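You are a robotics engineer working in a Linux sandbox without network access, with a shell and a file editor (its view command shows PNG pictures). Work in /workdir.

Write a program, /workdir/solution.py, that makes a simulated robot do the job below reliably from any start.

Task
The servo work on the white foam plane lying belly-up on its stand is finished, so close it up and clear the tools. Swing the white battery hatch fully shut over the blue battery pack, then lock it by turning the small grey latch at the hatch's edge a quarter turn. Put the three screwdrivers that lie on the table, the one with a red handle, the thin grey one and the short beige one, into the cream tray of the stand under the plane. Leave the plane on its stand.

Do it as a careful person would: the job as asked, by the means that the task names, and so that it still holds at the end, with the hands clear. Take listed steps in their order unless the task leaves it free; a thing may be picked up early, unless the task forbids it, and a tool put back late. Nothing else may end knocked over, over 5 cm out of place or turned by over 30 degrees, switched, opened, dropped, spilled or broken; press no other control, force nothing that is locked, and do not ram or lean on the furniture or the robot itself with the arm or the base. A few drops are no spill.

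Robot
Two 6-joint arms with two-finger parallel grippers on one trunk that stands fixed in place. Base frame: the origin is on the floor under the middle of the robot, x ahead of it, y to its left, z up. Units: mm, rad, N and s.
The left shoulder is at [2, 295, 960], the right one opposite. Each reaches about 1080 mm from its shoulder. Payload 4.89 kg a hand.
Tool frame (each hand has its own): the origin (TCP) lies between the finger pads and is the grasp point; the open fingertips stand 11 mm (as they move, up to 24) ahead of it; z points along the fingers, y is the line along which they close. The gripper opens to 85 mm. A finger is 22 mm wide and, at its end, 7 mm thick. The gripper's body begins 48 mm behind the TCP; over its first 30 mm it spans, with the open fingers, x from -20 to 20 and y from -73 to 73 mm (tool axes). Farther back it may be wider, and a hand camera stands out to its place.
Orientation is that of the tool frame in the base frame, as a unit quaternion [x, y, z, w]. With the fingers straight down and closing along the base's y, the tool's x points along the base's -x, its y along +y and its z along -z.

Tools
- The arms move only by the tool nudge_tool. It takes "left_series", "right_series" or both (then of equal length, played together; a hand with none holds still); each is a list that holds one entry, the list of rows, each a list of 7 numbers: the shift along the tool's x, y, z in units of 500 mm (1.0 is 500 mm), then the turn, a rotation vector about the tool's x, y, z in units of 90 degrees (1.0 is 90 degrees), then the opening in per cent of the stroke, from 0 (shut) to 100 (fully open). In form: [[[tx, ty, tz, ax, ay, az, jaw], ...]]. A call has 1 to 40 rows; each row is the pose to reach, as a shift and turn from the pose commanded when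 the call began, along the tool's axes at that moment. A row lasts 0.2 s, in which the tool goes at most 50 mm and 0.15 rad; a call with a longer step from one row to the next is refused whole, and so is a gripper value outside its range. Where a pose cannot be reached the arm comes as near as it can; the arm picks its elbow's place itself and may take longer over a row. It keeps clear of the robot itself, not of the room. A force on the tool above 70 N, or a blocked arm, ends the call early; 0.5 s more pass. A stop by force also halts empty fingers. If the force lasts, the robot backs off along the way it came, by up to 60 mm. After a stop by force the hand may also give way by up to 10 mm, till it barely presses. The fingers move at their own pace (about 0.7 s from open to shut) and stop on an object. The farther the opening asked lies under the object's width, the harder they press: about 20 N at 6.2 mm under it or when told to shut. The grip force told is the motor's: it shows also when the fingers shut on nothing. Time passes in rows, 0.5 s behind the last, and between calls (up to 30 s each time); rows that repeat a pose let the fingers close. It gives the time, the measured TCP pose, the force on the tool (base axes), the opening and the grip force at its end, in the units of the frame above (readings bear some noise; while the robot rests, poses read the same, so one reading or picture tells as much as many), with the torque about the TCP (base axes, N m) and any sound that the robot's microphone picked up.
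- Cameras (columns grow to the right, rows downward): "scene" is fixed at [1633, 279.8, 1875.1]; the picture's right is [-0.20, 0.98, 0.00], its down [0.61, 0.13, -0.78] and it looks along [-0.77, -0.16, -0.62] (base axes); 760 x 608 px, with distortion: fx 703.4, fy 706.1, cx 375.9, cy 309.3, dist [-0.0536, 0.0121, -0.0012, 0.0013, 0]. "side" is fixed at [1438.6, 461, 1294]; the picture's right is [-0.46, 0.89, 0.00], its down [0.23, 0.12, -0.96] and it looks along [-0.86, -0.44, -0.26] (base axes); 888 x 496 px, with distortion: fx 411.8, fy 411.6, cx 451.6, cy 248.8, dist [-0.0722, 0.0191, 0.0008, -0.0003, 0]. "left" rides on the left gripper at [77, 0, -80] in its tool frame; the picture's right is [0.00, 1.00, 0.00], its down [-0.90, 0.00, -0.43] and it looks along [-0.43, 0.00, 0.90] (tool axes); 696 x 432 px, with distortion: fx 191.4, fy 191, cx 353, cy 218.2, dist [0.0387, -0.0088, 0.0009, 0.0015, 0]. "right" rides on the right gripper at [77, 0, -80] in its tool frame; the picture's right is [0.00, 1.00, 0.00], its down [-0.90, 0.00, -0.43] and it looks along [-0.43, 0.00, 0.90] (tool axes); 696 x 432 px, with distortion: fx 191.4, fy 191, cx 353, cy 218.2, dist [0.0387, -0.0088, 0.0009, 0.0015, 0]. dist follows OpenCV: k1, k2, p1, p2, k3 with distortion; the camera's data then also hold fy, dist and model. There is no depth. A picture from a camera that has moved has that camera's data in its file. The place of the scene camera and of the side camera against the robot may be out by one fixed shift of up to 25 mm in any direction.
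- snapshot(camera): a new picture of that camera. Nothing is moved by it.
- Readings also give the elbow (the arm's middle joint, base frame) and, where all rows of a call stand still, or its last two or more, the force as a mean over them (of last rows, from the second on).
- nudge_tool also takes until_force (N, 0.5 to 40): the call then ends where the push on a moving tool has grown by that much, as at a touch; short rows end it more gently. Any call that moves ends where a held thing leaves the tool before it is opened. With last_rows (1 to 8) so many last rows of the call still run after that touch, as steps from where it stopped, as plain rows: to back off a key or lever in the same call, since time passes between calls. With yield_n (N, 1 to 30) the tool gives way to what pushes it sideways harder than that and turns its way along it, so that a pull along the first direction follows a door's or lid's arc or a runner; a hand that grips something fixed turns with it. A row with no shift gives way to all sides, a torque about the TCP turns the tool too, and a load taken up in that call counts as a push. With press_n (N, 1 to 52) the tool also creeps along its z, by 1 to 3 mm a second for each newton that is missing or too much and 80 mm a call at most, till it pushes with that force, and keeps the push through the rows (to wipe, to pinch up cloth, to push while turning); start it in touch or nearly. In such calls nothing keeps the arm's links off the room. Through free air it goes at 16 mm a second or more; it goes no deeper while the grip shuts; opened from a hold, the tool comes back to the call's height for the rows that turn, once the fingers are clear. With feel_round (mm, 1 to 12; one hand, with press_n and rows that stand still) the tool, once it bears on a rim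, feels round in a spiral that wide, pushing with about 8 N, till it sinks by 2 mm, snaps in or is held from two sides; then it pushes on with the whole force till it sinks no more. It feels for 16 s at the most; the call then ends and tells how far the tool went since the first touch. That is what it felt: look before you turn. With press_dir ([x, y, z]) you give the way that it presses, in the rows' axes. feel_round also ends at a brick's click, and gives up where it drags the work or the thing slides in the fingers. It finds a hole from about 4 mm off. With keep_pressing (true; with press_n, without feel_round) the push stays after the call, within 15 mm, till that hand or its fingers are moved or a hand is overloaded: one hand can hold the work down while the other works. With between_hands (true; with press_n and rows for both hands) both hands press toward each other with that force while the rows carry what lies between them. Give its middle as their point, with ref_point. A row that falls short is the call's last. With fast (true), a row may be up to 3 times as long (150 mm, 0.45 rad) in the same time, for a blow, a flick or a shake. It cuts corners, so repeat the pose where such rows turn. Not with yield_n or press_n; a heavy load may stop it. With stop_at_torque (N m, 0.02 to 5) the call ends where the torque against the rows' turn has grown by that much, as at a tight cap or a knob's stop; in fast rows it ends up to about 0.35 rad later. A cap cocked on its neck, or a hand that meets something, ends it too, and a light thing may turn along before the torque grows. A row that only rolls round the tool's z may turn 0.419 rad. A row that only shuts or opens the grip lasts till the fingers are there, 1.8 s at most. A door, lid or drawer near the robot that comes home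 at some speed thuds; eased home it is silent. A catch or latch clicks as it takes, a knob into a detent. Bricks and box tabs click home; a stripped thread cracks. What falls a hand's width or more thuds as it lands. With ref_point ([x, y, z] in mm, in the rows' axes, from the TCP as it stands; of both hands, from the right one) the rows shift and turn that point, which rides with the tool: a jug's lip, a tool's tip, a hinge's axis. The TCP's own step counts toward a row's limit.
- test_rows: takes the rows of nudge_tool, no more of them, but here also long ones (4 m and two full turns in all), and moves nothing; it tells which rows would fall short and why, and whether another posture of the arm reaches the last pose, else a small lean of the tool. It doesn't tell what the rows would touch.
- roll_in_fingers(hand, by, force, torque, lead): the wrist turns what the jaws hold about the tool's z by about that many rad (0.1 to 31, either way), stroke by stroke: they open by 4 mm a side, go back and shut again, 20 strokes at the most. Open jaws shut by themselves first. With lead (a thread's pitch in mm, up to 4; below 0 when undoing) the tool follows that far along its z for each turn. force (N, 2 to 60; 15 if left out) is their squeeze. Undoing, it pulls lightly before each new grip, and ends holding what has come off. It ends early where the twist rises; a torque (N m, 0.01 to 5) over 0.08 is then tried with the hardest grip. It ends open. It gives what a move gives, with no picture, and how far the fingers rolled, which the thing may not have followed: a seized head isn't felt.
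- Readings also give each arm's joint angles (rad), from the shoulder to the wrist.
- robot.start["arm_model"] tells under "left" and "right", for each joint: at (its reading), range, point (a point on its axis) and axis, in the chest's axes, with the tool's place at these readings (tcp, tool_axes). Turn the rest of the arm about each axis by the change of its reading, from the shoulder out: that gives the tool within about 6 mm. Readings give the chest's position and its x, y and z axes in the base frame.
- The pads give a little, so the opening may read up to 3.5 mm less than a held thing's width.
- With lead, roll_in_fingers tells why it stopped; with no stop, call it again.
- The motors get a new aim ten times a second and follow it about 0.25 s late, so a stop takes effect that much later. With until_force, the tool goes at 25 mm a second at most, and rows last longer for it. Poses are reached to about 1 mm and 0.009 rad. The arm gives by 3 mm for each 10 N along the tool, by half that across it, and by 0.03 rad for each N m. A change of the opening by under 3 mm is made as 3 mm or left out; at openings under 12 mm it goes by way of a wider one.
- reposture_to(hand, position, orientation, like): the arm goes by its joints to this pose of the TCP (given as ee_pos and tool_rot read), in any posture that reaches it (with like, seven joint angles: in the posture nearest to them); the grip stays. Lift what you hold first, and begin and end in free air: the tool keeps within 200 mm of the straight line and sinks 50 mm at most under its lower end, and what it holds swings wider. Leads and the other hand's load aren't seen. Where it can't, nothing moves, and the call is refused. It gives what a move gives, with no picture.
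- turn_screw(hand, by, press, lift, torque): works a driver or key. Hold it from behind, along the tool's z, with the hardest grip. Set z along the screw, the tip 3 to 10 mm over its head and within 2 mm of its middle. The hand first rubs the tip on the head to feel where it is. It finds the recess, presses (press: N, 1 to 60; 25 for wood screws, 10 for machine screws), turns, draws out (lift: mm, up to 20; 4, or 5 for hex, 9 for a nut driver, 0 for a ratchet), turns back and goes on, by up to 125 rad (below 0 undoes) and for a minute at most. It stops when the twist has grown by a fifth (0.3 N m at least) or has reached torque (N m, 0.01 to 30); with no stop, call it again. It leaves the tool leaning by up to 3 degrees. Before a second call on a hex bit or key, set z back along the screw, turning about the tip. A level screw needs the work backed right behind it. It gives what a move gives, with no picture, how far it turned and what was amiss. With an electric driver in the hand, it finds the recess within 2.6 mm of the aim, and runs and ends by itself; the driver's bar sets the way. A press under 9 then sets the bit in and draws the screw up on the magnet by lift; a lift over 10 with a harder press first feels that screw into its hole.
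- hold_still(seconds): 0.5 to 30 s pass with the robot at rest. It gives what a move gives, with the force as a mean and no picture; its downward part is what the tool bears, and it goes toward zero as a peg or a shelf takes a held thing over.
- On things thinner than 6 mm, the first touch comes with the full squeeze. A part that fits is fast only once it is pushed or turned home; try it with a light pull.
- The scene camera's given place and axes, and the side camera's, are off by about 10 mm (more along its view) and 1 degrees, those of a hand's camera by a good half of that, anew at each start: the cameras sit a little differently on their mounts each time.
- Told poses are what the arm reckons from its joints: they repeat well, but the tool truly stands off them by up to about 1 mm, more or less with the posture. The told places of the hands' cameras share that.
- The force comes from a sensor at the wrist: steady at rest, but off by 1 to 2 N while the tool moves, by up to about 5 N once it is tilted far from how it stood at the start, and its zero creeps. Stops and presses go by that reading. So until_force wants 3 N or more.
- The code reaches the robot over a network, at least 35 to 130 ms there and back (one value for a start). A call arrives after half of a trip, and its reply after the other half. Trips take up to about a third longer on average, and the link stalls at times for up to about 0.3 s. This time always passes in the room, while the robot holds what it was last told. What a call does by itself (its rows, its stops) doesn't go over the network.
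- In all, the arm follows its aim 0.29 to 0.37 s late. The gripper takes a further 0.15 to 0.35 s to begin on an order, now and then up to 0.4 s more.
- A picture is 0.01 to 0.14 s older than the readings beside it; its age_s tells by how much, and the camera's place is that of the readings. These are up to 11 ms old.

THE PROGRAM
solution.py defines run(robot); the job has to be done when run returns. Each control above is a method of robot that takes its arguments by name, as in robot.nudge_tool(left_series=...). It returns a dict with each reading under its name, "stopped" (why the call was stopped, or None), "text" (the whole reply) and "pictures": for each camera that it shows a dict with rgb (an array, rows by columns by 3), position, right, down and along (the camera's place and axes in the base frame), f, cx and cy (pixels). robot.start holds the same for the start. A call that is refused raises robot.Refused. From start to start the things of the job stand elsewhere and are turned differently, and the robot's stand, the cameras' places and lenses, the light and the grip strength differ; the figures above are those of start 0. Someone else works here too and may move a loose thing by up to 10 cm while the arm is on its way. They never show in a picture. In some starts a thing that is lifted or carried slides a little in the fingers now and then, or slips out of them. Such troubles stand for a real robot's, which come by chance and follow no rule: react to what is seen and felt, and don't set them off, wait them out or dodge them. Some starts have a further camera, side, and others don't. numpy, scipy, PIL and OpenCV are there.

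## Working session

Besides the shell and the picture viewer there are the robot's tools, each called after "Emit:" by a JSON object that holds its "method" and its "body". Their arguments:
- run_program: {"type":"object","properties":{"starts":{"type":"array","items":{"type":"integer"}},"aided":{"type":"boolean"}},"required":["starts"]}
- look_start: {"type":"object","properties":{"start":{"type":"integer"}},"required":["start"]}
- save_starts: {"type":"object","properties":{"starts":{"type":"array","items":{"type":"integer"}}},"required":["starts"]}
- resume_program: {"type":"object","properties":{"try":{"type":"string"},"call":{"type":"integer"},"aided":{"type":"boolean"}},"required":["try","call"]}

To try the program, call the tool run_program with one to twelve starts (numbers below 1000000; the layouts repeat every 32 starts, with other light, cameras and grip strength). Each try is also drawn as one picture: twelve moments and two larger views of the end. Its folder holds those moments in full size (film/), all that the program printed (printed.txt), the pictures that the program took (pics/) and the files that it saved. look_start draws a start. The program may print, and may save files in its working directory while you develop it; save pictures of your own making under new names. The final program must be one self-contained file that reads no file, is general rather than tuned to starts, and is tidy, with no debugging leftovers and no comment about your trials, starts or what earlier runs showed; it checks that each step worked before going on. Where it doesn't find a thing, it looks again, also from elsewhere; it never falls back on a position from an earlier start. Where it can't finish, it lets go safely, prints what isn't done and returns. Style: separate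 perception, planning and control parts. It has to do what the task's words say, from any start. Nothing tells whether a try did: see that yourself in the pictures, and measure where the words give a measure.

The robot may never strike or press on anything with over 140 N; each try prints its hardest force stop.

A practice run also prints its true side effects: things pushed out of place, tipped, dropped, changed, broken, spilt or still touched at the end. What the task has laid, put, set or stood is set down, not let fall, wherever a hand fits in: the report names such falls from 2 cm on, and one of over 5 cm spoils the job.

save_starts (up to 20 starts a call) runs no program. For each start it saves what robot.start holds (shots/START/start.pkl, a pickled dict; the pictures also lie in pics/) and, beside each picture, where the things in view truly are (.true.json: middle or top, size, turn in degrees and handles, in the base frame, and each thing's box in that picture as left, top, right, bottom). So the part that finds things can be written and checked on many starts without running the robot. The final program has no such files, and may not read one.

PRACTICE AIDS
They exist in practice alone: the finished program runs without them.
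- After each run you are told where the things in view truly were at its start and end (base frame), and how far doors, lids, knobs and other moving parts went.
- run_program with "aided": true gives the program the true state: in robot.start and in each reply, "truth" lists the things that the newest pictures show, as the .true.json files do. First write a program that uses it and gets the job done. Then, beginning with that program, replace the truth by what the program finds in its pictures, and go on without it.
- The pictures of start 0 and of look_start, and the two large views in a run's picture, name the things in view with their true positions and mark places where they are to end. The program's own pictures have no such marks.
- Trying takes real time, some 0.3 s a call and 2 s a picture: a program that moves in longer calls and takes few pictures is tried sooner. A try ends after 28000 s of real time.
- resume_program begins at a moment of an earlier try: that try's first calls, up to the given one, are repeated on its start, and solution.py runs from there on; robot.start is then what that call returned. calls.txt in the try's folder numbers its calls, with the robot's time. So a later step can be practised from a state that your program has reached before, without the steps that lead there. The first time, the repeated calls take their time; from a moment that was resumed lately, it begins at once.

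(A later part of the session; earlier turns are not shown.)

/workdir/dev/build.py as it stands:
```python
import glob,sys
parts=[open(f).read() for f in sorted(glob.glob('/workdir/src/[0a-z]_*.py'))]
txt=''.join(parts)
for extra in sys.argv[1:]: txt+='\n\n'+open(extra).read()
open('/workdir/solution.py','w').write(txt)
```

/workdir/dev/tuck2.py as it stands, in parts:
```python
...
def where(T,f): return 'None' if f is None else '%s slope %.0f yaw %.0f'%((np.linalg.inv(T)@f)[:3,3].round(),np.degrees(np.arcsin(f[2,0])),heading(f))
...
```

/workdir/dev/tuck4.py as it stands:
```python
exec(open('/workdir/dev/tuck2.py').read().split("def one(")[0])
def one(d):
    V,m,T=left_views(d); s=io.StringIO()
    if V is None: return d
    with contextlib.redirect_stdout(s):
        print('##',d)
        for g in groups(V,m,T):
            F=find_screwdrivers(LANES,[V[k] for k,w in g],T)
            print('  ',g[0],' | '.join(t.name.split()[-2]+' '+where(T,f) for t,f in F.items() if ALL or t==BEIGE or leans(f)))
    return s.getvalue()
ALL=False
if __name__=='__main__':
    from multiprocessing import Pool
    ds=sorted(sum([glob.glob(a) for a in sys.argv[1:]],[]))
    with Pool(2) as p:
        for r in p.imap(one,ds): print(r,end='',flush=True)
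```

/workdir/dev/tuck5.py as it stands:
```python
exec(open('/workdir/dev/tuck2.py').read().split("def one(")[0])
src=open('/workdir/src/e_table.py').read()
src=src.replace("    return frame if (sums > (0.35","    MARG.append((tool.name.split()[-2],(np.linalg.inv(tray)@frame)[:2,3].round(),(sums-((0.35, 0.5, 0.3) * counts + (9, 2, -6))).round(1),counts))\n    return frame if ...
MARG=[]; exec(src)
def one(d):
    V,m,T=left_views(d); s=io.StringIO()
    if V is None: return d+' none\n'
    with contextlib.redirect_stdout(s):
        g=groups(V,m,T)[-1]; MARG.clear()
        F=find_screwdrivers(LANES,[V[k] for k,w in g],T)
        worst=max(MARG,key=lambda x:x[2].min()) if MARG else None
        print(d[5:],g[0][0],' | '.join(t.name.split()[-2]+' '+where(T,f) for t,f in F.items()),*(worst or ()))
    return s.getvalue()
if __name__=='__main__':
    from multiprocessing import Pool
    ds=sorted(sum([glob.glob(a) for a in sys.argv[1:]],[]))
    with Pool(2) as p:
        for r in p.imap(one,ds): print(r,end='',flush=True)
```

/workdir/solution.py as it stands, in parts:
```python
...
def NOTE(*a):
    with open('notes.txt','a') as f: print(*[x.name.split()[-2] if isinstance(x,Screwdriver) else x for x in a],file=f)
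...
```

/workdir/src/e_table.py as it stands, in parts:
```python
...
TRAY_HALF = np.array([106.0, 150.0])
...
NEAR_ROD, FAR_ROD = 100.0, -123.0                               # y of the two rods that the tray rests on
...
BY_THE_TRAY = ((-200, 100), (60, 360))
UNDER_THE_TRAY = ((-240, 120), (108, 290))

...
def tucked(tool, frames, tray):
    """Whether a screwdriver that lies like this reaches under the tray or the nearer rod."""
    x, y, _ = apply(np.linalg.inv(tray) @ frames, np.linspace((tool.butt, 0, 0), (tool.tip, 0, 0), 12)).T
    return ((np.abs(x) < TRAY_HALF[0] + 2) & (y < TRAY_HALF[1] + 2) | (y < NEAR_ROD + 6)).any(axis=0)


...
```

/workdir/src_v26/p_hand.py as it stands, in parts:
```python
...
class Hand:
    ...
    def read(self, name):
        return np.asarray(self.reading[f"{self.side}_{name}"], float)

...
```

```bash
cd /workdir && python3 - <<'E'
p='src/e_table.py'; s=open(p).read()
s=s.replace("UNDER_THE_TRAY = ((-240, 120), (108, 290))","UNDER_THE_TRAY = ((-240, 80), (108, 290))")
s=s.replace("""    return ((np.abs(x) < TRAY_HALF[0] + 2) & (y < TRAY_HALF[1] + 2) | (y < NEAR_ROD + 6)).any(axis=0)
""","""    edge = np.where(x > -TRAY_HALF[0] - 2, TRAY_HALF[1] + 2, NEAR_ROD + 6)
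    return ((x < TRAY_HALF[0] + 2) & (y < edge)).any(axis=0)
""")
open(p,'w').write(s)
E
time python3 dev/tuck5.py 'runs/026_*' 'runs/022_*' 'runs/019_*' 2>&1 | cut -c1-150; python3 dev/tuck4.py 'runs/028_start2365' 'runs/028_start2398' | cut -c1-120; python3 dev/sim.py > out/sim_new.txt; head -8 out/sim_new.txt; grep -c FAIL out/sim_new.txt
```

```text
019_start527 177  red [-43.  21.] [-8.5 -2.   6. ] [1. 0. 0.]
019_start546 130  beige [-102.   48.] [-6.5  0.4  7.5] [4. 6. 6.]
019_start581 129  red [  9. 101.] [-8.5 -3.5  6. ] [1. 6. 0.]
019_start616 212  grey [-107.   -6.] [-4.5 -0.3  4.7] [10.  6. 11.]
019_start651 129  grey [117.  53.] [-8.5  0.5  6.2] [ 2. 12.  1.]
019_start690 128  beige [-58.  64.] [-8.8 -0.4  6. ] [3. 4. 0.]
019_start725 152  beige [-91.  50.] [-8.5  0.7  6. ] [1. 6. 0.]
019_start760 128  beige [40. 63.] [-8.7 -1.7  6. ] [1. 3. 0.]
019_start795 128  beige [-102.   45.] [-7.9 -0.3  6. ] [3. 6. 0.]
019_start830 130  beige [-28.  77.] [-8.7 -0.3  6. ] [1. 6. 0.]
019_start833 128  beige [-103.   52.] [-5.5  2.1  8.9] [ 7. 12.  8.]
019_start877 129  grey [-42.  39.] [-8.5 -2.   6. ] [1. 0. 0.]
022_start1007 127  red [11. 21.] [-8.6 -0.8  6. ] [1. 4. 0.]
022_start1028 130  beige [-98.  46.] [-8.5 -0.9  6. ] [1. 6. 0.]
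022_start1063 149  beige [-101.   47.] [-5.5  2.3  7.1] [ 8. 12.  5.]
022_start1098 129  beige [-35. 123.] [-8.8 -1.7  6. ] [1. 3. 0.]
022_start1133 151  grey [-34.  15.] [-8.7 -1.5  6. ] [1. 3. 0.]
022_start1168 128  beige [-101.   45.] [-8.2 -1.7  5.1] [2. 8. 4.]
022_start1203 149  beige [-87.  53.] [-8.5  0.2  6. ] [1. 6. 0.]
022_start1238 129  beige [-24.  81.] [-8.8 -1.8  6. ] [1. 1. 0.]
022_start1273 129  beige [-29.  77.] [-9. -2.  6.] [0. 0. 0.]
022_start1308 130  red [-1. 21.] [-8.5 -2.   6. ] [1. 2. 0.]
022_start1343 131  beige [-35. 103.] [-9.  -1.4  6. ] [0. 2. 0.]
022_start1359 150  beige [-38.  68.] [-9. -2.  6.] [0. 0. 0.]
026_start2016 151  beige [-51.  73.] [-8.7  0.6  6. ] [1. 7. 0.]
026_start2051 148  beige [83. 82.] [-8.5 -2.   6. ] [1. 0. 0.]
026_start2086 126  red [-22.  37.] [-8.6 -1.4  6. ] [1. 2. 0.]
026_start2121 147  grey [ 15. 118.] [-8.1 -0.3  6. ] [2. 6. 0.]
026_start2156 151  beige [-101.   46.] [-7.9  0.2  6. ] [ 2. 11.  0.]
026_start2190 177 beige [-106.  122.  -48.] slope 0 yaw 135 beige [-106.  122.] [50.8 10.  20.5] [96. 24. 31.]
026_start2225 128  beige [-51.  73.] [-8.7 -1.7  6. ] [1. 1. 0.]
026_start2260 130  beige [-39. 113.] [-8.6 -0.9  6. ] [3. 3. 0.]
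026_start2295 130  red [-42.  19.] [-8.1 -1.   6. ] [2. 3. 0.]
026_start2330 129  beige [-101.   53.] [-5.8 -0.6  8.1] [ 6. 11.  7.]
026_start2365 174  grey [-105.   -3.] [-5.5 -2.4  5. ] [11.  6. 11.]
026_start2398 131  beige [15. 64.] [-9. -2.  6.] [0. 0. 0.]
## runs/028_start2365
   (4, 'S0') beige [-125.  198.  -48.] slope 0 yaw 135
   (27, 'S3') beige [-119.  200.  -48.] slope 0 yaw 142
   (53, 'S3') beige [-60. 138. -48.] slope 0 yaw 151
   (63, 'F0') beige [-60. 137. -48.] slope 0 yaw 150
## runs/028_start2398
   (4, 'S0') beige [-125.  198.  -48.] slope 0 yaw 135
   (30, 'S3') beige [-78. 119. -48.] slope 0 yaw 135
   (62, 'S3') beige [-77. 202. -48.] slope 0 yaw 136
   (85, 'S3') beige [-60. 148. -48.] slope 0 yaw 133
   (112, 'S3') beige [-58. 201. -48.] slope 0 yaw 133
   (132, 'S3') beige [-57. 201. -48.] slope 0 yaw 134
   (154, 'S3') beige [-90. 140. -48.] slope 0 yaw 146
0 0/29 s0 p-10 r0 t-0 | 0/32.6 s180 p5 r0 t0 | 0/36 s180 p5 r0 t0 13.9 5 3.1
1 0/29 s0 p-10 r0 t-0 | 0/32.6 s180 p5 r0 t0 | 0/36 s180 p5 r0 t0 13.8 5 3.8
2 0/29 s180 p10 r0 t0 | 0/32.6 s180 p5 r0 t0 | 0/36 s180 p5 r0 t0 13.9 5 3.0
3 9/29 s0 p-15 r0 t-0 | 0/32.6 s180 p0 r0 t4 | 0/36 s180 p5 r0 t0 13.7 0 7.2
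4 0/29 s0 p-10 r0 t-0 | 0/32.6 s180 p5 r0 t0 | 0/36 s180 p5 r0 t0 13.9 5 3.6
5 0/29 s180 p10 r0 t0 | 0/32.6 s180 p5 r0 t0 | 0/36 s180 p5 r0 t0 13.9 5 3.4
6 0/29 s0 p-10 r0 t-0 | 0/32.6 s180 p5 r0 t0 | 0/36 s180 p5 r0 t0 13.9 5 3.4
7 9/29 s0 p-15 r0 t-0 | 0/32.6 s180 p0 r0 t4 | 0/36 s180 p5 r0 t0 13.9 5 4.2
0
real	1m36.546s
user	3m2.451s
sys	0m5.773s
```

```bash
cd /workdir && python3 dev/build.py && grep -c "ONCE\|NOTE\|truth" solution.py; awk 'length>120' solution.py | wc -l; python3 -m py_compile solution.py && wc -l solution.py && cp solution.py /tmp/solution_v29.py && rm -rf src_v29 && cp -r src src_v29; python3 -m pyflakes solution.py 2>&1 | head
```

```text
0
0
1440 solution.py
python3.13: No module named pyflakes
```

Emit:
{"method": "run_program", "body": {"starts": [3012,3047,3082,3117,3152,3187,3222,3257,3292,3327,3330,3368], "aided": false}}

```text
start 3012: the program ran to its end; ended at 244 s after 108 calls; force stops 0; side effects: none; picture: runs/029_start3012/film.png
truly, at the start (base frame, mm): battery hatch middle [721.0, -140.0, 1166.0], turned to 80.0 degrees (shut 0.0, open 165.0); hatch latch middle [650.0, -86.0, 1131.0], turned to 90.0 degrees (shut 0.0, open 90.0); flat screwdriver middle [871.0, 311.0, 770.0], turned -56.0 degrees; parts tray middle [741.0, -72.0, 797.0], turned 168.0 degrees; fine screwdriver middle [716.0, 232.0, 768.0], turned 135.0 degrees; pocket screwdriver middle [640.0, 166.0, 766.0], turned 135.0 degrees; elevator link adjuster middle [246.0, -55.0, 1092.0], turned to 360.0 degrees (shut 0.0, open 1080.0); left main wheel middle [603.0, -210.0, 1194.0], turned to -0.2 degrees (shut 0.0, open 360.0); elevator middle [209.0, -11.0, 1068.0], turned to 3.0 degrees (shut 0.0, open 30.0); rudder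 link adjuster middle [255.0, 10.0, 1033.0], turned to -360.0 degrees (shut 0.0, open 1080.0); right main wheel middle [646.0, 38.0, 1200.0], turned to -0.2 degrees (shut 0.0, open 360.0); foam trainer plane middle [589.0, -76.0, 1037.0], turned 170.0 degrees; rudder middle [181.0, -3.0, 976.0], turned to -3.0 degrees (shut 0.0, open 35.0); battery strap middle [692.0, -115.0, 1086.0], its own corners [[696.0, -130.0, 1064.0], [680.0, -127.0, 1065.0], [688.0, -88.0, 1090.0], [704.0, -91.0, 1089.0]], 79% lying open; battery pack middle [694.0, -108.0, 1074.0], turned 170.0 degrees
truly, at the end (base frame, mm): battery hatch middle [726.0, -101.0, 1121.0], turned to -0.0 degrees (shut 0.0, open 165.0); hatch latch middle [653.0, -90.0, 1131.0], turned to 0.3 degrees (shut 0.0, open 90.0); flat screwdriver middle [677.0, -1.0, 798.0], turned -101.0 degrees; parts tray middle [739.0, -71.0, 797.0], turned 169.0 degrees; fine screwdriver middle [727.0, -8.0, 797.0], turned -101.0 degrees; pocket screwdriver middle [715.0, 23.0, 795.0], turned -99.0 degrees; left main wheel middle [603.0, -211.0, 1193.0], turned to -0.1 degrees (shut 0.0, open 360.0); right main wheel middle [646.0, 37.0, 1200.0], turned to -0.0 degrees (shut 0.0, open 360.0); elevator trim slider middle [942.0, 111.0, 815.0], slid to 0.0 (shut -9.0, open 9.0); foam trainer plane middle [589.0, -76.0, 1037.0], turned 170.0 degrees; elevator stick middle [960.0, 80.0, 831.0], turned to -0.0 degrees (shut 0.0, open 25.0); servo tester knob middle [890.0, 390.0, 785.0], turned to -120.0 degrees (shut -120.0, open 120.0); servo horn middle [849.0, 424.0, 788.0], turned to -45.0 degrees (shut 0.0, open 60.0); transmitter power switch middle [984.0, 124.0, 814.0], slid to 11.0 (shut 0.0, open 11.0); servo tester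 middle [884.0, 396.0, 773.0], turned 135.0 degrees; aileron gimbal middle [960.0, 80.0, 802.0], turned to 0.0 degrees (shut 0.0, open 25.0)
truly, parts that move: battery hatch turns from 0 (shut) to 165 (open) degrees: 80 at the start, -0 to 80 on the way, -0 at the end; hatch latch turns from 0 (shut) to 90 (open) degrees: 90 at the start, 0.3 to 90 on the way, 0.3 at the end; elevator link adjuster turns from 0 (shut) to 1080 (open) degrees: 360 at the start, 360 to 360 on the way, 360 at the end; left main wheel turns from 0 (shut) to 360 (open) degrees: -0.2 at the start, -0.2 to -0.1 on the way, -0.1 at the end; elevator turns from 0 (shut) to 30 (open) degrees: 3 at the start, 3 to 3.4 on the way, 3.4 at the end; rudder link adjuster turns from 0 (shut) to 1080 (open) degrees: -360 at the start, -360 to -360 on the way, -360 at the end; right main wheel turns from 0 (shut) to 360 (open) degrees: -0.2 at the start, -0.2 to -0 on the way, -0 at the end; rudder turns from 0 (shut) to 35 (open) degrees: -3 at the start, -3 to -3 on the way, -3 at the end
The hatch is shut and locked, and the three screwdrivers lie in the tray.

start 3047: the program ran to its end; ended at 242 s after 108 calls; force stops 0; side effects: none; picture: runs/029_start3047/film.png
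truly, at the start (base frame, mm): battery hatch middle [686.0, -105.0, 1166.0], turned to 80.0 degrees (shut 0.0, open 165.0); hatch latch middle [615.0, -51.0, 1131.0], turned to 90.0 degrees (shut 0.0, open 90.0); flat screwdriver middle [774.0, 302.0, 770.0], turned -12.0 degrees; parts tray middle [705.0, -36.0, 797.0], turned 168.0 degrees; fine screwdriver middle [681.0, 267.0, 768.0], turned 135.0 degrees; pocket screwdriver middle [605.0, 202.0, 766.0], turned 135.0 degrees; left main wheel middle [567.0, -175.0, 1194.0], turned to -0.2 degrees (shut 0.0, open 360.0); right main wheel middle [611.0, 73.0, 1200.0], turned to -0.2 degrees (shut 0.0, open 360.0); elevator link adjuster middle [211.0, -20.0, 1092.0], turned to 360.0 degrees (shut 0.0, open 1080.0); rudder link adjuster middle [219.0, 45.0, 1033.0], turned to -360.0 degrees (shut 0.0, open 1080.0); elevator middle [173.0, 25.0, 1068.0], turned to 3.0 degrees (shut 0.0, open 30.0); foam trainer plane middle [554.0, -41.0, 1037.0], turned 170.0 degrees; battery strap middle [656.0, -80.0, 1086.0], its own corners [[661.0, -94.0, 1064.0], [645.0, -92.0, 1065.0], [653.0, -53.0, 1090.0], [669.0, -56.0, 1089.0]], 79% lying open; hook-and-loop tab middle [663.0, -44.0, 1087.0], turned 170.0 degrees; battery pack middle [659.0, -72.0, 1074.0], turned 170.0 degrees; rudder middle [146.0, 33.0, 976.0], turned to -3.0 degrees (shut 0.0, open 35.0)
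truly, at the end (base frame, mm): battery hatch middle [692.0, -65.0, 1121.0], turned to -0.0 degrees (shut 0.0, open 165.0); hatch latch middle [618.0, -55.0, 1131.0], turned to 0.4 degrees (shut 0.0, open 90.0); flat screwdriver middle [646.0, 34.0, 798.0], turned -102.0 degrees; parts tray middle [706.0, -36.0, 797.0], turned 168.0 degrees; fine screwdriver middle [694.0, 27.0, 797.0], turned -101.0 degrees; pocket screwdriver middle [674.0, 59.0, 795.0], turned -101.0 degrees; left main wheel middle [568.0, -176.0, 1193.0], turned to -0.1 degrees (shut 0.0, open 360.0); right main wheel middle [611.0, 73.0, 1200.0], turned to -0.0 degrees (shut 0.0, open 360.0); elevator trim slider middle [907.0, 146.0, 815.0], slid to 0.0 (shut -9.0, open 9.0); foam trainer plane middle [554.0, -41.0, 1037.0], turned 170.0 degrees; elevator stick middle [925.0, 115.0, 831.0], turned to -0.0 degrees (shut 0.0, open 25.0); servo tester knob middle [855.0, 425.0, 785.0], turned to -120.0 degrees (shut -120.0, open 120.0); servo horn middle [813.0, 459.0, 788.0], turned to -45.0 degrees (shut 0.0, open 60.0); transmitter power switch middle [949.0, 159.0, 814.0], slid to 11.0 (shut 0.0, open 11.0); servo tester middle [849.0, 431.0, 773.0], turned 135.0 degrees; aileron gimbal middle [925.0, 115.0, 802.0], turned to 0.0 degrees (shut 0.0, open 25.0)
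truly, parts that move: battery hatch turns from 0 (shut) to 165 (open) degrees: 80 at the start, -0 to 80 on the way, -0 at the end; hatch latch turns from 0 (shut) to 90 (open) degrees: 90 at the start, 0.4 to 90 on the way, 0.4 at the end; left main wheel turns from 0 (shut) to 360 (open) degrees: -0.2 at the start, -0.2 to -0.1 on the way, -0.1 at the end; right main wheel turns from 0 (shut) to 360 (open) degrees: -0.2 at the start, -0.2 to -0 on the way, -0 at the end; elevator link adjuster turns from 0 (shut) to 1080 (open) degrees: 360 at the start, 360 to 360 on the way, 360 at the end; rudder link adjuster turns from 0 (shut) to 1080 (open) degrees: -360 at the start, -360 to -360 on the way, -360 at the end; elevator turns from 0 (shut) to 30 (open) degrees: 3 at the start, 3 to 3.4 on the way, 3.4 at the end; rudder turns from 0 (shut) to 35 (open) degrees: -3 at the start, -3 to -3 on the way, -3 at the end
The hatch is shut and locked, and the three screwdrivers lie in the tray.

start 3082: the program ran to its end; ended at 247 s after 109 calls; force stops 0; side effects: none; picture: runs/029_start3082/film.png
truly, at the start (base frame, mm): battery hatch middle [686.0, -105.0, 1166.0], turned to 80.0 degrees (shut 0.0, open 165.0); hatch latch middle [615.0, -51.0, 1131.0], turned to 90.0 degrees (shut 0.0, open 90.0); flat screwdriver middle [740.0, 365.0, 770.0], turned 3.0 degrees; parts tray middle [705.0, -36.0, 797.0], turned 168.0 degrees; fine screwdriver middle [681.0, 267.0, 768.0], turned 135.0 degrees; pocket screwdriver middle [605.0, 202.0, 766.0], turned 135.0 degrees; left main wheel middle [567.0, -175.0, 1194.0], turned to -0.2 degrees (shut 0.0, open 360.0); right main wheel middle [611.0, 73.0, 1200.0], turned to -0.2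 degrees (shut 0.0, open 360.0); elevator link adjuster middle [211.0, -20.0, 1092.0], turned to 360.0 degrees (shut 0.0, open 1080.0); elevator middle [173.0, 25.0, 1068.0], turned to 3.0 degrees (shut 0.0, open 30.0); foam trainer plane middle [554.0, -41.0, 1037.0], turned 170.0 degrees; battery strap middle [656.0, -80.0, 1086.0], its own corners [[661.0, -94.0, 1064.0], [645.0, -92.0, 1065.0], [653.0, -53.0, 1090.0], [669.0, -56.0, 1089.0]], 79% lying open; battery pack middle [659.0, -72.0, 1074.0], turned 170.0 degrees; hook-and-loop tab middle [663.0, -44.0, 1087.0], turned 170.0 degrees; rudder middle [146.0, 33.0, 976.0], turned to -3.0 degrees (shut 0.0, open 35.0); battery lead middle [732.0, -85.0, 1089.0]
truly, at the end (base frame, mm): battery hatch middle [691.0, -65.0, 1121.0], turned to -0.0 degrees (shut 0.0, open 165.0); hatch latch middle [617.0, -54.0, 1131.0], turned to 0.5 degrees (shut 0.0, open 90.0); flat screwdriver middle [644.0, 34.0, 798.0], turned -101.0 degrees; parts tray middle [705.0, -36.0, 797.0], turned 169.0 degrees; fine screwdriver middle [694.0, 28.0, 797.0], turned -101.0 degrees; pocket screwdriver middle [677.0, 59.0, 795.0], turned -101.0 degrees; left main wheel middle [568.0, -175.0, 1193.0], turned to -0.1 degrees (shut 0.0, open 360.0); right main wheel middle [611.0, 73.0, 1200.0], turned to -0.1 degrees (shut 0.0, open 360.0); hook-and-loop tab middle [663.0, -44.0, 1087.0], turned 170.0 degrees; elevator trim slider middle [907.0, 146.0, 815.0], slid to 0.0 (shut -9.0, open 9.0); foam trainer plane middle [554.0, -41.0, 1037.0], turned 170.0 degrees; elevator stick middle [925.0, 115.0, 831.0], turned to -0.0 degrees (shut 0.0, open 25.0); battery pack middle [659.0, -72.0, 1074.0], turned 170.0 degrees; servo tester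 knob middle [855.0, 425.0, 785.0], turned to -120.0 degrees (shut -120.0, open 120.0); servo horn middle [813.0, 459.0, 788.0], turned to -45.0 degrees (shut 0.0, open 60.0); transmitter power switch middle [949.0, 159.0, 814.0], slid to 11.0 (shut 0.0, open 11.0)
truly, parts that move: battery hatch turns from 0 (shut) to 165 (open) degrees: 80 at the start, -0 to 80 on the way, -0 at the end; hatch latch turns from 0 (shut) to 90 (open) degrees: 90 at the start, 0.2 to 90 on the way, 0.5 at the end; left main wheel turns from 0 (shut) to 360 (open) degrees: -0.2 at the start, -0.2 to -0.1 on the way, -0.1 at the end; right main wheel turns from 0 (shut) to 360 (open) degrees: -0.2 at the start, -0.2 to -0.1 on the way, -0.1 at the end; elevator link adjuster turns from 0 (shut) to 1080 (open) degrees: 360 at the start, 360 to 360 on the way, 360 at the end; elevator turns from 0 (shut) to 30 (open) degrees: 3 at the start, 3 to 3.4 on the way, 3.4 at the end; rudder turns from 0 (shut) to 35 (open) degrees: -3 at the start, -3 to -3 on the way, -3 at the end; nose wheel turns from 0 (shut) to 360 (open) degrees: -0.2 at the start, -0.2 to -0.1 on the way, -0.1 at the end
The hatch is shut and locked, and the three screwdrivers lie in the tray.

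start 3117: the program ran to its end; ended at 262 s after 109 calls; force stops 0; side effects: none; picture: runs/029_start3117/film.png
truly, at the start (base frame, mm): battery hatch middle [721.0, -140.0, 1166.0], turned to 80.0 degrees (shut 0.0, open 165.0); hatch latch middle [650.0, -86.0, 1131.0], turned to 90.0 degrees (shut 0.0, open 90.0); flat screwdriver middle [933.0, 307.0, 770.0], turned -137.0 degrees; parts tray middle [741.0, -72.0, 797.0], turned 168.0 degrees; fine screwdriver middle [716.0, 232.0, 768.0], turned 135.0 degrees; pocket screwdriver middle [640.0, 166.0, 766.0], turned 135.0 degrees; elevator link adjuster middle [246.0, -55.0, 1092.0], turned to 360.0 degrees (shut 0.0, open 1080.0); left main wheel middle [603.0, -210.0, 1194.0], turned to -0.2 degrees (shut 0.0, open 360.0); elevator middle [209.0, -11.0, 1068.0], turned to 3.0 degrees (shut 0.0, open 30.0); rudder link adjuster middle [255.0, 10.0, 1033.0], turned to -360.0 degrees (shut 0.0, open 1080.0); right main wheel middle [646.0, 38.0, 1200.0], turned to -0.2 degrees (shut 0.0, open 360.0); foam trainer plane middle [589.0, -76.0, 1037.0], turned 170.0 degrees; rudder middle [181.0, -3.0, 976.0], turned to -3.0 degrees (shut 0.0, open 35.0); battery strap middle [692.0, -115.0, 1086.0], its own corners [[696.0, -130.0, 1064.0], [680.0, -127.0, 1065.0], [688.0, -88.0, 1090.0], [704.0, -91.0, 1089.0]], 79% lying open; hook-and-loop tab middle [698.0, -79.0, 1087.0], turned 170.0 degrees; battery pack middle [694.0, -108.0, 1074.0], turned 170.0 degrees
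truly, at the end (base frame, mm): battery hatch middle [726.0, -101.0, 1121.0], turned to -0.0 degrees (shut 0.0, open 165.0); hatch latch middle [652.0, -90.0, 1131.0], turned to 0.3 degrees (shut 0.0, open 90.0); flat screwdriver middle [675.0, -3.0, 798.0], turned -102.0 degrees; parts tray middle [738.0, -71.0, 797.0], turned 169.0 degrees; fine screwdriver middle [725.0, -7.0, 797.0], turned -101.0 degrees; pocket screwdriver middle [711.0, 18.0, 795.0], turned -99.0 degrees; left main wheel middle [602.0, -212.0, 1192.0], turned to -0.1 degrees (shut 0.0, open 360.0); right main wheel middle [646.0, 37.0, 1201.0], turned to -0.0 degrees (shut 0.0, open 360.0); elevator trim slider middle [942.0, 111.0, 815.0], slid to 0.0 (shut -9.0, open 9.0); foam trainer plane middle [589.0, -76.0, 1037.0], turned 170.0 degrees; elevator stick middle [960.0, 80.0, 831.0], turned to -0.0 degrees (shut 0.0, open 25.0); servo tester knob middle [890.0, 390.0, 785.0], turned to -120.0 degrees (shut -120.0, open 120.0); servo horn middle [849.0, 424.0, 788.0], turned to -45.0 degrees (shut 0.0, open 60.0); transmitter power switch middle [984.0, 124.0, 814.0], slid to 11.0 (shut 0.0, open 11.0); servo tester middle [884.0, 396.0, 773.0], turned 135.0 degrees; aileron gimbal middle [960.0, 80.0, 802.0], turned to 0.0 degrees (shut 0.0, open 25.0)
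truly, parts that move: battery hatch turns from 0 (shut) to 165 (open) degrees: 80 at the start, -0 to 80 on the way, -0 at the end; hatch latch turns from 0 (shut) to 90 (open) degrees: 90 at the start, 0.3 to 90 on the way, 0.3 at the end; elevator link adjuster turns from 0 (shut) to 1080 (open) degrees: 360 at the start, 360 to 360 on the way, 360 at the end; left main wheel turns from 0 (shut) to 360 (open) degrees: -0.2 at the start, -0.2 to -0.1 on the way, -0.1 at the end; elevator turns from 0 (shut) to 30 (open) degrees: 3 at the start, 3 to 3.4 on the way, 3.4 at the end; rudder link adjuster turns from 0 (shut) to 1080 (open) degrees: -360 at the start, -360 to -360 on the way, -360 at the end; right main wheel turns from 0 (shut) to 360 (open) degrees: -0.2 at the start, -0.2 to -0 on the way, -0 at the end; rudder turns from 0 (shut) to 35 (open) degrees: -3 at the start, -3 to -3 on the way, -3 at the end
The hatch is shut and locked, and the three screwdrivers lie in the tray.

start 3152: the program ran to its end; ended at 260 s after 109 calls; force stops 0; side effects: none; picture: runs/029_start3152/film.png
truly, at the start (base frame, mm): battery hatch middle [721.0, -140.0, 1166.0], turned to 80.0 degrees (shut 0.0, open 165.0); hatch latch middle [650.0, -86.0, 1131.0], turned to 90.0 degrees (shut 0.0, open 90.0); flat screwdriver middle [833.0, 347.0, 770.0], turned 152.0 degrees; parts tray middle [741.0, -72.0, 797.0], turned 168.0 degrees; fine screwdriver middle [716.0, 232.0, 768.0], turned 135.0 degrees; pocket screwdriver middle [640.0, 166.0, 766.0], turned 135.0 degrees; elevator link adjuster middle [246.0, -55.0, 1092.0], turned to 360.0 degrees (shut 0.0, open 1080.0); left main wheel middle [603.0, -210.0, 1194.0], turned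 to -0.2 degrees (shut 0.0, open 360.0); elevator middle [209.0, -11.0, 1068.0], turned to 3.0 degrees (shut 0.0, open 30.0); right main wheel middle [646.0, 38.0, 1200.0], turned to -0.2 degrees (shut 0.0, open 360.0); foam trainer plane middle [589.0, -76.0, 1037.0], turned 170.0 degrees; battery strap middle [692.0, -115.0, 1086.0], its own corners [[696.0, -130.0, 1064.0], [680.0, -127.0, 1065.0], [688.0, -88.0, 1090.0], [704.0, -91.0, 1089.0]], 79% lying open; rudder middle [181.0, -3.0, 976.0], turned to -3.0 degrees (shut 0.0, open 35.0); battery pack middle [694.0, -108.0, 1074.0], turned 170.0 degrees; hook-and-loop tab middle [698.0, -79.0, 1087.0], turned 170.0 degrees
truly, at the end (base frame, mm): battery hatch middle [727.0, -100.0, 1121.0], turned to -0.0 degrees (shut 0.0, open 165.0); hatch latch middle [653.0, -90.0, 1131.0], turned to 0.4 degrees (shut 0.0, open 90.0); flat screwdriver middle [673.0, -1.0, 798.0], turned -103.0 degrees; parts tray middle [739.0, -71.0, 797.0], turned 169.0 degrees; fine screwdriver middle [724.0, -8.0, 797.0], turned -102.0 degrees; pocket screwdriver middle [708.0, 24.0, 795.0], turned -101.0 degrees; left main wheel middle [603.0, -210.0, 1193.0], turned to -0.1 degrees (shut 0.0, open 360.0); right main wheel middle [646.0, 38.0, 1200.0], turned to -0.1 degrees (shut 0.0, open 360.0); elevator trim slider middle [942.0, 111.0, 815.0], slid to 0.0 (shut -9.0, open 9.0); foam trainer plane middle [589.0, -76.0, 1037.0], turned 170.0 degrees; elevator stick middle [960.0, 80.0, 831.0], turned to -0.0 degrees (shut 0.0, open 25.0); servo tester knob middle [890.0, 390.0, 785.0], turned to -120.0 degrees (shut -120.0, open 120.0); servo horn middle [849.0, 424.0, 788.0], turned to -45.0 degrees (shut 0.0, open 60.0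); transmitter power switch middle [984.0, 124.0, 814.0], slid to 11.0 (shut 0.0, open 11.0); battery lead middle [768.0, -120.0, 1089.0]; servo tester middle [884.0, 396.0, 773.0], turned 135.0 degrees
truly, parts that move: battery hatch turns from 0 (shut) to 165 (open) degrees: 80 at the start, -0 to 80 on the way, -0 at the end; hatch latch turns from 0 (shut) to 90 (open) degrees: 90 at the start, 0.4 to 90 on the way, 0.4 at the end; elevator link adjuster turns from 0 (shut) to 1080 (open) degrees: 360 at the start, 360 to 360 on the way, 360 at the end; left main wheel turns from 0 (shut) to 360 (open) degrees: -0.2 at the start, -0.2 to -0.1 on the way, -0.1 at the end; elevator turns from 0 (shut) to 30 (open) degrees: 3 at the start, 3 to 3.4 on the way, 3.4 at the end; right main wheel turns from 0 (shut) to 360 (open) degrees: -0.2 at the start, -0.2 to -0.1 on the way, -0.1 at the end; rudder turns from 0 (shut) to 35 (open) degrees: -3 at the start, -3 to -3 on the way, -3 at the end; nose wheel turns from 0 (shut) to 360 (open) degrees: -0.2 at the start, -0.2 to -0.1 on the way, -0.1 at the end
The hatch is shut and locked, and the three screwdrivers lie in the tray.

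start 3187: the program ran to its end; ended at 288 s after 128 calls; force stops 0; side effects: none; picture: runs/029_start3187/film.png
truly, at the start (base frame, mm): battery hatch middle [721.0, -140.0, 1166.0], turned to 80.0 degrees (shut 0.0, open 165.0); hatch latch middle [650.0, -86.0, 1131.0], turned to 90.0 degrees (shut 0.0, open 90.0); flat screwdriver middle [751.0, 318.0, 770.0], turned -49.0 degrees; parts tray middle [741.0, -72.0, 797.0], turned 168.0 degrees; fine screwdriver middle [716.0, 232.0, 768.0], turned 135.0 degrees; pocket screwdriver middle [640.0, 166.0, 766.0], turned 135.0 degrees; elevator link adjuster middle [246.0, -55.0, 1092.0], turned to 360.0 degrees (shut 0.0, open 1080.0); left main wheel middle [603.0, -210.0, 1194.0], turned to -0.2 degrees (shut 0.0, open 360.0); right main wheel middle [646.0, 38.0, 1200.0], turned to -0.2 degrees (shut 0.0, open 360.0); elevator middle [209.0, -11.0, 1068.0], turned to 3.0 degrees (shut 0.0, open 30.0); rudder link adjuster middle [255.0, 10.0, 1033.0], turned to -360.0 degrees (shut 0.0, open 1080.0); foam trainer plane middle [589.0, -76.0, 1037.0], turned 170.0 degrees; battery strap middle [692.0, -115.0, 1086.0], its own corners [[696.0, -130.0, 1064.0], [680.0, -127.0, 1065.0], [688.0, -88.0, 1090.0], [704.0, -91.0, 1089.0]], 79% lying open; hook-and-loop tab middle [698.0, -79.0, 1087.0], turned 170.0 degrees; battery pack middle [694.0, -108.0, 1074.0], turned 170.0 degrees; rudder middle [181.0, -3.0, 976.0], turned to -3.0 degrees (shut 0.0, open 35.0)
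truly, at the end (base frame, mm): battery hatch middle [726.0, -100.0, 1121.0], turned to -0.0 degrees (shut 0.0, open 165.0); hatch latch middle [653.0, -90.0, 1131.0], turned to 0.4 degrees (shut 0.0, open 90.0); flat screwdriver middle [676.0, 0.0, 798.0], turned -102.0 degrees; parts tray middle [738.0, -71.0, 797.0], turned 169.0 degrees; fine screwdriver middle [724.0, -7.0, 797.0], turned -102.0 degrees; pocket screwdriver middle [712.0, 18.0, 795.0], turned 72.0 degrees; left main wheel middle [603.0, -211.0, 1193.0], turned to -0.1 degrees (shut 0.0, open 360.0); right main wheel middle [646.0, 38.0, 1200.0], turned to -0.0 degrees (shut 0.0, open 360.0); elevator trim slider middle [942.0, 111.0, 815.0], slid to 0.0 (shut -9.0, open 9.0); foam trainer plane middle [589.0, -76.0, 1037.0], turned 170.0 degrees; elevator stick middle [960.0, 80.0, 831.0], turned to -0.0 degrees (shut 0.0, open 25.0); servo tester knob middle [890.0, 390.0, 785.0], turned to -120.0 degrees (shut -120.0, open 120.0); servo horn middle [849.0, 424.0, 788.0], turned to -45.0 degrees (shut 0.0, open 60.0); transmitter power switch middle [984.0, 124.0, 814.0], slid to 11.0 (shut 0.0, open 11.0); servo tester middle [884.0, 396.0, 773.0], turned 135.0 degrees; aileron gimbal middle [960.0, 80.0, 802.0], turned to 0.0 degrees (shut 0.0, open 25.0)
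truly, parts that move: battery hatch turns from 0 (shut) to 165 (open) degrees: 80 at the start, -0 to 80 on the way, -0 at the end; hatch latch turns from 0 (shut) to 90 (open) degrees: 90 at the start, 0.4 to 90 on the way, 0.4 at the end; elevator link adjuster turns from 0 (shut) to 1080 (open) degrees: 360 at the start, 360 to 360 on the way, 360 at the end; left main wheel turns from 0 (shut) to 360 (open) degrees: -0.2 at the start, -0.2 to -0.1 on the way, -0.1 at the end; right main wheel turns from 0 (shut) to 360 (open) degrees: -0.2 at the start, -0.2 to -0 on the way, -0 at the end; elevator turns from 0 (shut) to 30 (open) degrees: 3 at the start, 3 to 3.4 on the way, 3.4 at the end; rudder link adjuster turns from 0 (shut) to 1080 (open) degrees: -360 at the start, -360 to -360 on the way, -360 at the end; rudder turns from 0 (shut) to 35 (open) degrees: -3 at the start, -3 to -3 on the way, -3 at the end
The hatch is shut and locked, and the three screwdrivers lie in the tray.

start 3222: the program ran to its end; ended at 245 s after 109 calls; force stops 0; side effects: none; picture: runs/029_start3222/film.png
truly, at the start (base frame, mm): battery hatch middle [686.0, -105.0, 1166.0], turned to 80.0 degrees (shut 0.0, open 165.0); hatch latch middle [615.0, -51.0, 1131.0], turned to 90.0 degrees (shut 0.0, open 90.0); flat screwdriver middle [728.0, 383.0, 770.0], turned -114.0 degrees; parts tray middle [705.0, -36.0, 797.0], turned 168.0 degrees; fine screwdriver middle [681.0, 267.0, 768.0], turned 135.0 degrees; pocket screwdriver middle [605.0, 202.0, 766.0], turned 135.0 degrees; left main wheel middle [567.0, -175.0, 1194.0], turned to -0.2 degrees (shut 0.0, open 360.0); elevator link adjuster middle [211.0, -20.0, 1092.0], turned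 to 360.0 degrees (shut 0.0, open 1080.0); right main wheel middle [611.0, 73.0, 1200.0], turned to -0.2 degrees (shut 0.0, open 360.0); elevator middle [173.0, 25.0, 1068.0], turned to 3.0 degrees (shut 0.0, open 30.0); foam trainer plane middle [554.0, -41.0, 1037.0], turned 170.0 degrees; battery strap middle [656.0, -80.0, 1086.0], its own corners [[661.0, -94.0, 1064.0], [645.0, -92.0, 1065.0], [653.0, -53.0, 1090.0], [669.0, -56.0, 1089.0]], 79% lying open; battery pack middle [659.0, -72.0, 1074.0], turned 170.0 degrees; hook-and-loop tab middle [663.0, -44.0, 1087.0], turned 170.0 degrees; rudder middle [146.0, 33.0, 976.0], turned to -3.0 degrees (shut 0.0, open 35.0); battery lead middle [732.0, -85.0, 1089.0]
truly, at the end (base frame, mm): battery hatch middle [690.0, -65.0, 1121.0], turned to -0.0 degrees (shut 0.0, open 165.0); hatch latch middle [616.0, -54.0, 1131.0], turned to 0.4 degrees (shut 0.0, open 90.0); flat screwdriver middle [644.0, 35.0, 798.0], turned -101.0 degrees; parts tray middle [704.0, -35.0, 797.0], turned 169.0 degrees; fine screwdriver middle [688.0, 29.0, 797.0], turned -101.0 degrees; pocket screwdriver middle [674.0, 54.0, 795.0], turned -104.0 degrees; left main wheel middle [567.0, -175.0, 1193.0], turned to -0.1 degrees (shut 0.0, open 360.0); right main wheel middle [610.0, 73.0, 1200.0], turned to -0.0 degrees (shut 0.0, open 360.0); elevator trim slider middle [907.0, 146.0, 815.0], slid to 0.0 (shut -9.0, open 9.0); foam trainer plane middle [553.0, -40.0, 1037.0], turned 170.0 degrees; elevator stick middle [925.0, 115.0, 831.0], turned to -0.0 degrees (shut 0.0, open 25.0); servo tester knob middle [855.0, 425.0, 785.0], turned to -120.0 degrees (shut -120.0, open 120.0); servo horn middle [813.0, 459.0, 788.0], turned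 to -45.0 degrees (shut 0.0, open 60.0); transmitter power switch middle [949.0, 159.0, 814.0], slid to 11.0 (shut 0.0, open 11.0); battery strap middle [656.0, -79.0, 1085.0], its own corners [[660.0, -94.0, 1064.0], [644.0, -91.0, 1065.0], [652.0, -53.0, 1090.0], [668.0, -55.0, 1089.0]], 83% lying open; servo tester middle [849.0, 431.0, 773.0], turned 135.0 degrees
truly, parts that move: battery hatch turns from 0 (shut) to 165 (open) degrees: 80 at the start, -0 to 80 on the way, -0 at the end; hatch latch turns from 0 (shut) to 90 (open) degrees: 90 at the start, 0.4 to 90 on the way, 0.4 at the end; left main wheel turns from 0 (shut) to 360 (open) degrees: -0.2 at the start, -0.2 to -0.1 on the way, -0.1 at the end; elevator link adjuster turns from 0 (shut) to 1080 (open) degrees: 360 at the start, 360 to 360 on the way, 360 at the end; right main wheel turns from 0 (shut) to 360 (open) degrees: -0.2 at the start, -0.2 to -0 on the way, -0 at the end; elevator turns from 0 (shut) to 30 (open) degrees: 3 at the start, 3 to 3.4 on the way, 3.4 at the end; rudder turns from 0 (shut) to 35 (open) degrees: -3 at the start, -3 to -3 on the way, -3 at the end; nose wheel turns from 0 (shut) to 360 (open) degrees: -0.2 at the start, -0.2 to -0.1 on the way, -0.1 at the end
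The hatch is shut and locked, and the three screwdrivers lie in the tray.

start 3257: the program ran to its end; ended at 246 s after 110 calls; force stops 0; side effects: none; picture: runs/029_start3257/film.png
truly, at the start (base frame, mm): battery hatch middle [721.0, -140.0, 1166.0], turned to 80.0 degrees (shut 0.0, open 165.0); hatch latch middle [650.0, -86.0, 1131.0], turned to 90.0 degrees (shut 0.0, open 90.0); flat screwdriver middle [764.0, 325.0, 770.0], turned -78.0 degrees; parts tray middle [741.0, -72.0, 797.0], turned 168.0 degrees; fine screwdriver middle [716.0, 232.0, 768.0], turned 135.0 degrees; pocket screwdriver middle [640.0, 166.0, 766.0], turned 135.0 degrees; elevator link adjuster middle [246.0, -55.0, 1092.0], turned to 360.0 degrees (shut 0.0, open 1080.0); left main wheel middle [603.0, -210.0, 1194.0], turned to -0.2 degrees (shut 0.0, open 360.0); elevator middle [209.0, -11.0, 1068.0], turned to 3.0 degrees (shut 0.0, open 30.0); right main wheel middle [646.0, 38.0, 1200.0], turned to -0.2 degrees (shut 0.0, open 360.0); rudder link adjuster middle [255.0, 10.0, 1033.0], turned to -360.0 degrees (shut 0.0, open 1080.0); foam trainer plane middle [589.0, -76.0, 1037.0], turned 170.0 degrees; battery strap middle [692.0, -115.0, 1086.0], its own corners [[696.0, -130.0, 1064.0], [680.0, -127.0, 1065.0], [688.0, -88.0, 1090.0], [704.0, -91.0, 1089.0]], 79% lying open; battery pack middle [694.0, -108.0, 1074.0], turned 170.0 degrees; rudder middle [181.0, -3.0, 976.0], turned to -3.0 degrees (shut 0.0, open 35.0)
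truly, at the end (base frame, mm): battery hatch middle [726.0, -100.0, 1121.0], turned to -0.0 degrees (shut 0.0, open 165.0); hatch latch middle [652.0, -90.0, 1131.0], turned to 1.0 degrees (shut 0.0, open 90.0); flat screwdriver middle [681.0, -1.0, 798.0], turned -101.0 degrees; parts tray middle [741.0, -71.0, 797.0], turned 168.0 degrees; fine screwdriver middle [732.0, -8.0, 797.0], turned -101.0 degrees; pocket screwdriver middle [711.0, 14.0, 795.0], turned -104.0 degrees; left main wheel middle [602.0, -210.0, 1193.0], turned to -0.1 degrees (shut 0.0, open 360.0); right main wheel middle [646.0, 38.0, 1200.0], turned to -0.1 degrees (shut 0.0, open 360.0); elevator trim slider middle [942.0, 111.0, 815.0], slid to 0.0 (shut -9.0, open 9.0); foam trainer plane middle [589.0, -76.0, 1037.0], turned 170.0 degrees; elevator stick middle [960.0, 80.0, 831.0], turned to -0.0 degrees (shut 0.0, open 25.0); servo tester knob middle [890.0, 390.0, 785.0], turned to -120.0 degrees (shut -120.0, open 120.0); servo horn middle [849.0, 424.0, 788.0], turned to -45.0 degrees (shut 0.0, open 60.0); transmitter power switch middle [984.0, 124.0, 814.0], slid to 11.0 (shut 0.0, open 11.0); servo tester middle [884.0, 396.0, 773.0], turned 135.0 degrees; aileron gimbal middle [960.0, 80.0, 802.0], turned to 0.0 degrees (shut 0.0, open 25.0)
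truly, parts that move: battery hatch turns from 0 (shut) to 165 (open) degrees: 80 at the start, -0 to 80 on the way, -0 at the end; hatch latch turns from 0 (shut) to 90 (open) degrees: 90 at the start, 1 to 90 on the way, 1 at the end; elevator link adjuster turns from 0 (shut) to 1080 (open) degrees: 360 at the start, 360 to 360 on the way, 360 at the end; left main wheel turns from 0 (shut) to 360 (open) degrees: -0.2 at the start, -0.2 to -0.1 on the way, -0.1 at the end; elevator turns from 0 (shut) to 30 (open) degrees: 3 at the start, 3 to 3.4 on the way, 3.4 at the end; right main wheel turns from 0 (shut) to 360 (open) degrees: -0.2 at the start, -0.2 to -0.1 on the way, -0.1 at the end; rudder link adjuster turns from 0 (shut) to 1080 (open) degrees: -360 at the start, -360 to -360 on the way, -360 at the end; rudder turns from 0 (shut) to 35 (open) degrees: -3 at the start, -3 to -3 on the way, -3 at the end
The hatch is shut and locked, and the three screwdrivers lie in the tray.

start 3292: the program ran to its end; ended at 311 s after 127 calls; force stops 0; side effects: none; picture: runs/029_start3292/film.png
truly, at the start (base frame, mm): battery hatch middle [721.0, -140.0, 1166.0], turned to 80.0 degrees (shut 0.0, open 165.0); hatch latch middle [650.0, -86.0, 1131.0], turned to 90.0 degrees (shut 0.0, open 90.0); flat screwdriver middle [856.0, 330.0, 770.0], turned 140.0 degrees; parts tray middle [741.0, -72.0, 797.0], turned 168.0 degrees; fine screwdriver middle [716.0, 232.0, 768.0], turned 135.0 degrees; pocket screwdriver middle [640.0, 166.0, 766.0], turned 135.0 degrees; elevator middle [209.0, -11.0, 1068.0], turned to 3.0 degrees (shut 0.0, open 30.0); elevator link adjuster middle [246.0, -55.0, 1092.0], turned to 360.0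 degrees (shut 0.0, open 1080.0); right main wheel middle [646.0, 38.0, 1200.0], turned to -0.2 degrees (shut 0.0, open 360.0); rudder middle [181.0, -3.0, 976.0], turned to -3.0 degrees (shut 0.0, open 35.0)
truly, at the end (base frame, mm): battery hatch middle [727.0, -100.0, 1121.0], turned to -0.0 degrees (shut 0.0, open 165.0); hatch latch middle [653.0, -90.0, 1131.0], turned to 0.1 degrees (shut 0.0, open 90.0); flat screwdriver middle [681.0, -2.0, 798.0], turned -101.0 degrees; parts tray middle [741.0, -72.0, 797.0], turned 168.0 degrees; fine screwdriver middle [731.0, -10.0, 797.0], turned -101.0 degrees; pocket screwdriver middle [714.0, 23.0, 795.0], turned -100.0 degrees; left main wheel middle [603.0, -210.0, 1193.0], turned to -0.1 degrees (shut 0.0, open 360.0); right main wheel middle [646.0, 38.0, 1200.0], turned to -0.1 degrees (shut 0.0, open 360.0); elevator trim slider middle [942.0, 111.0, 815.0], slid to 0.0 (shut -9.0, open 9.0); foam trainer plane middle [589.0, -76.0, 1037.0], turned 170.0 degrees; elevator stick middle [960.0, 80.0, 831.0], turned to -0.0 degrees (shut 0.0, open 25.0); servo tester knob middle [890.0, 390.0, 785.0], turned to -120.0 degrees (shut -120.0, open 120.0); servo horn middle [849.0, 424.0, 788.0], turned to -45.0 degrees (shut 0.0, open 60.0); transmitter power switch middle [984.0, 124.0, 814.0], slid to 11.0 (shut 0.0, open 11.0); servo tester middle [884.0, 396.0, 773.0], turned 135.0 degrees; aileron gimbal middle [960.0, 80.0, 802.0], turned to 0.0 degrees (shut 0.0, open 25.0)
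truly, parts that move: battery hatch turns from 0 (shut) to 165 (open) degrees: 80 at the start, -0 to 80 on the way, -0 at the end; hatch latch turns from 0 (shut) to 90 (open) degrees: 90 at the start, 0.1 to 90 on the way, 0.1 at the end; elevator turns from 0 (shut) to 30 (open) degrees: 3 at the start, 3 to 3.4 on the way, 3.4 at the end; elevator link adjuster turns from 0 (shut) to 1080 (open) degrees: 360 at the start, 360 to 360 on the way, 360 at the end; right main wheel turns from 0 (shut) to 360 (open) degrees: -0.2 at the start, -0.2 to -0.1 on the way, -0.1 at the end; rudder turns from 0 (shut) to 35 (open) degrees: -3 at the start, -3 to -3 on the way, -3 at the end; left main wheel turns from 0 (shut) to 360 (open) degrees: -0.2 at the start, -0.2 to -0.1 on the way, -0.1 at the end; nose wheel turns from 0 (shut) to 360 (open) degrees: -0.2 at the start, -0.2 to -0.1 on the way, -0.1 at the end
The hatch is shut and locked, and the three screwdrivers lie in the tray.

start 3327: the program ran to its end; ended at 243 s after 109 calls; force stops 0; side effects: none; picture: runs/029_start3327/film.png
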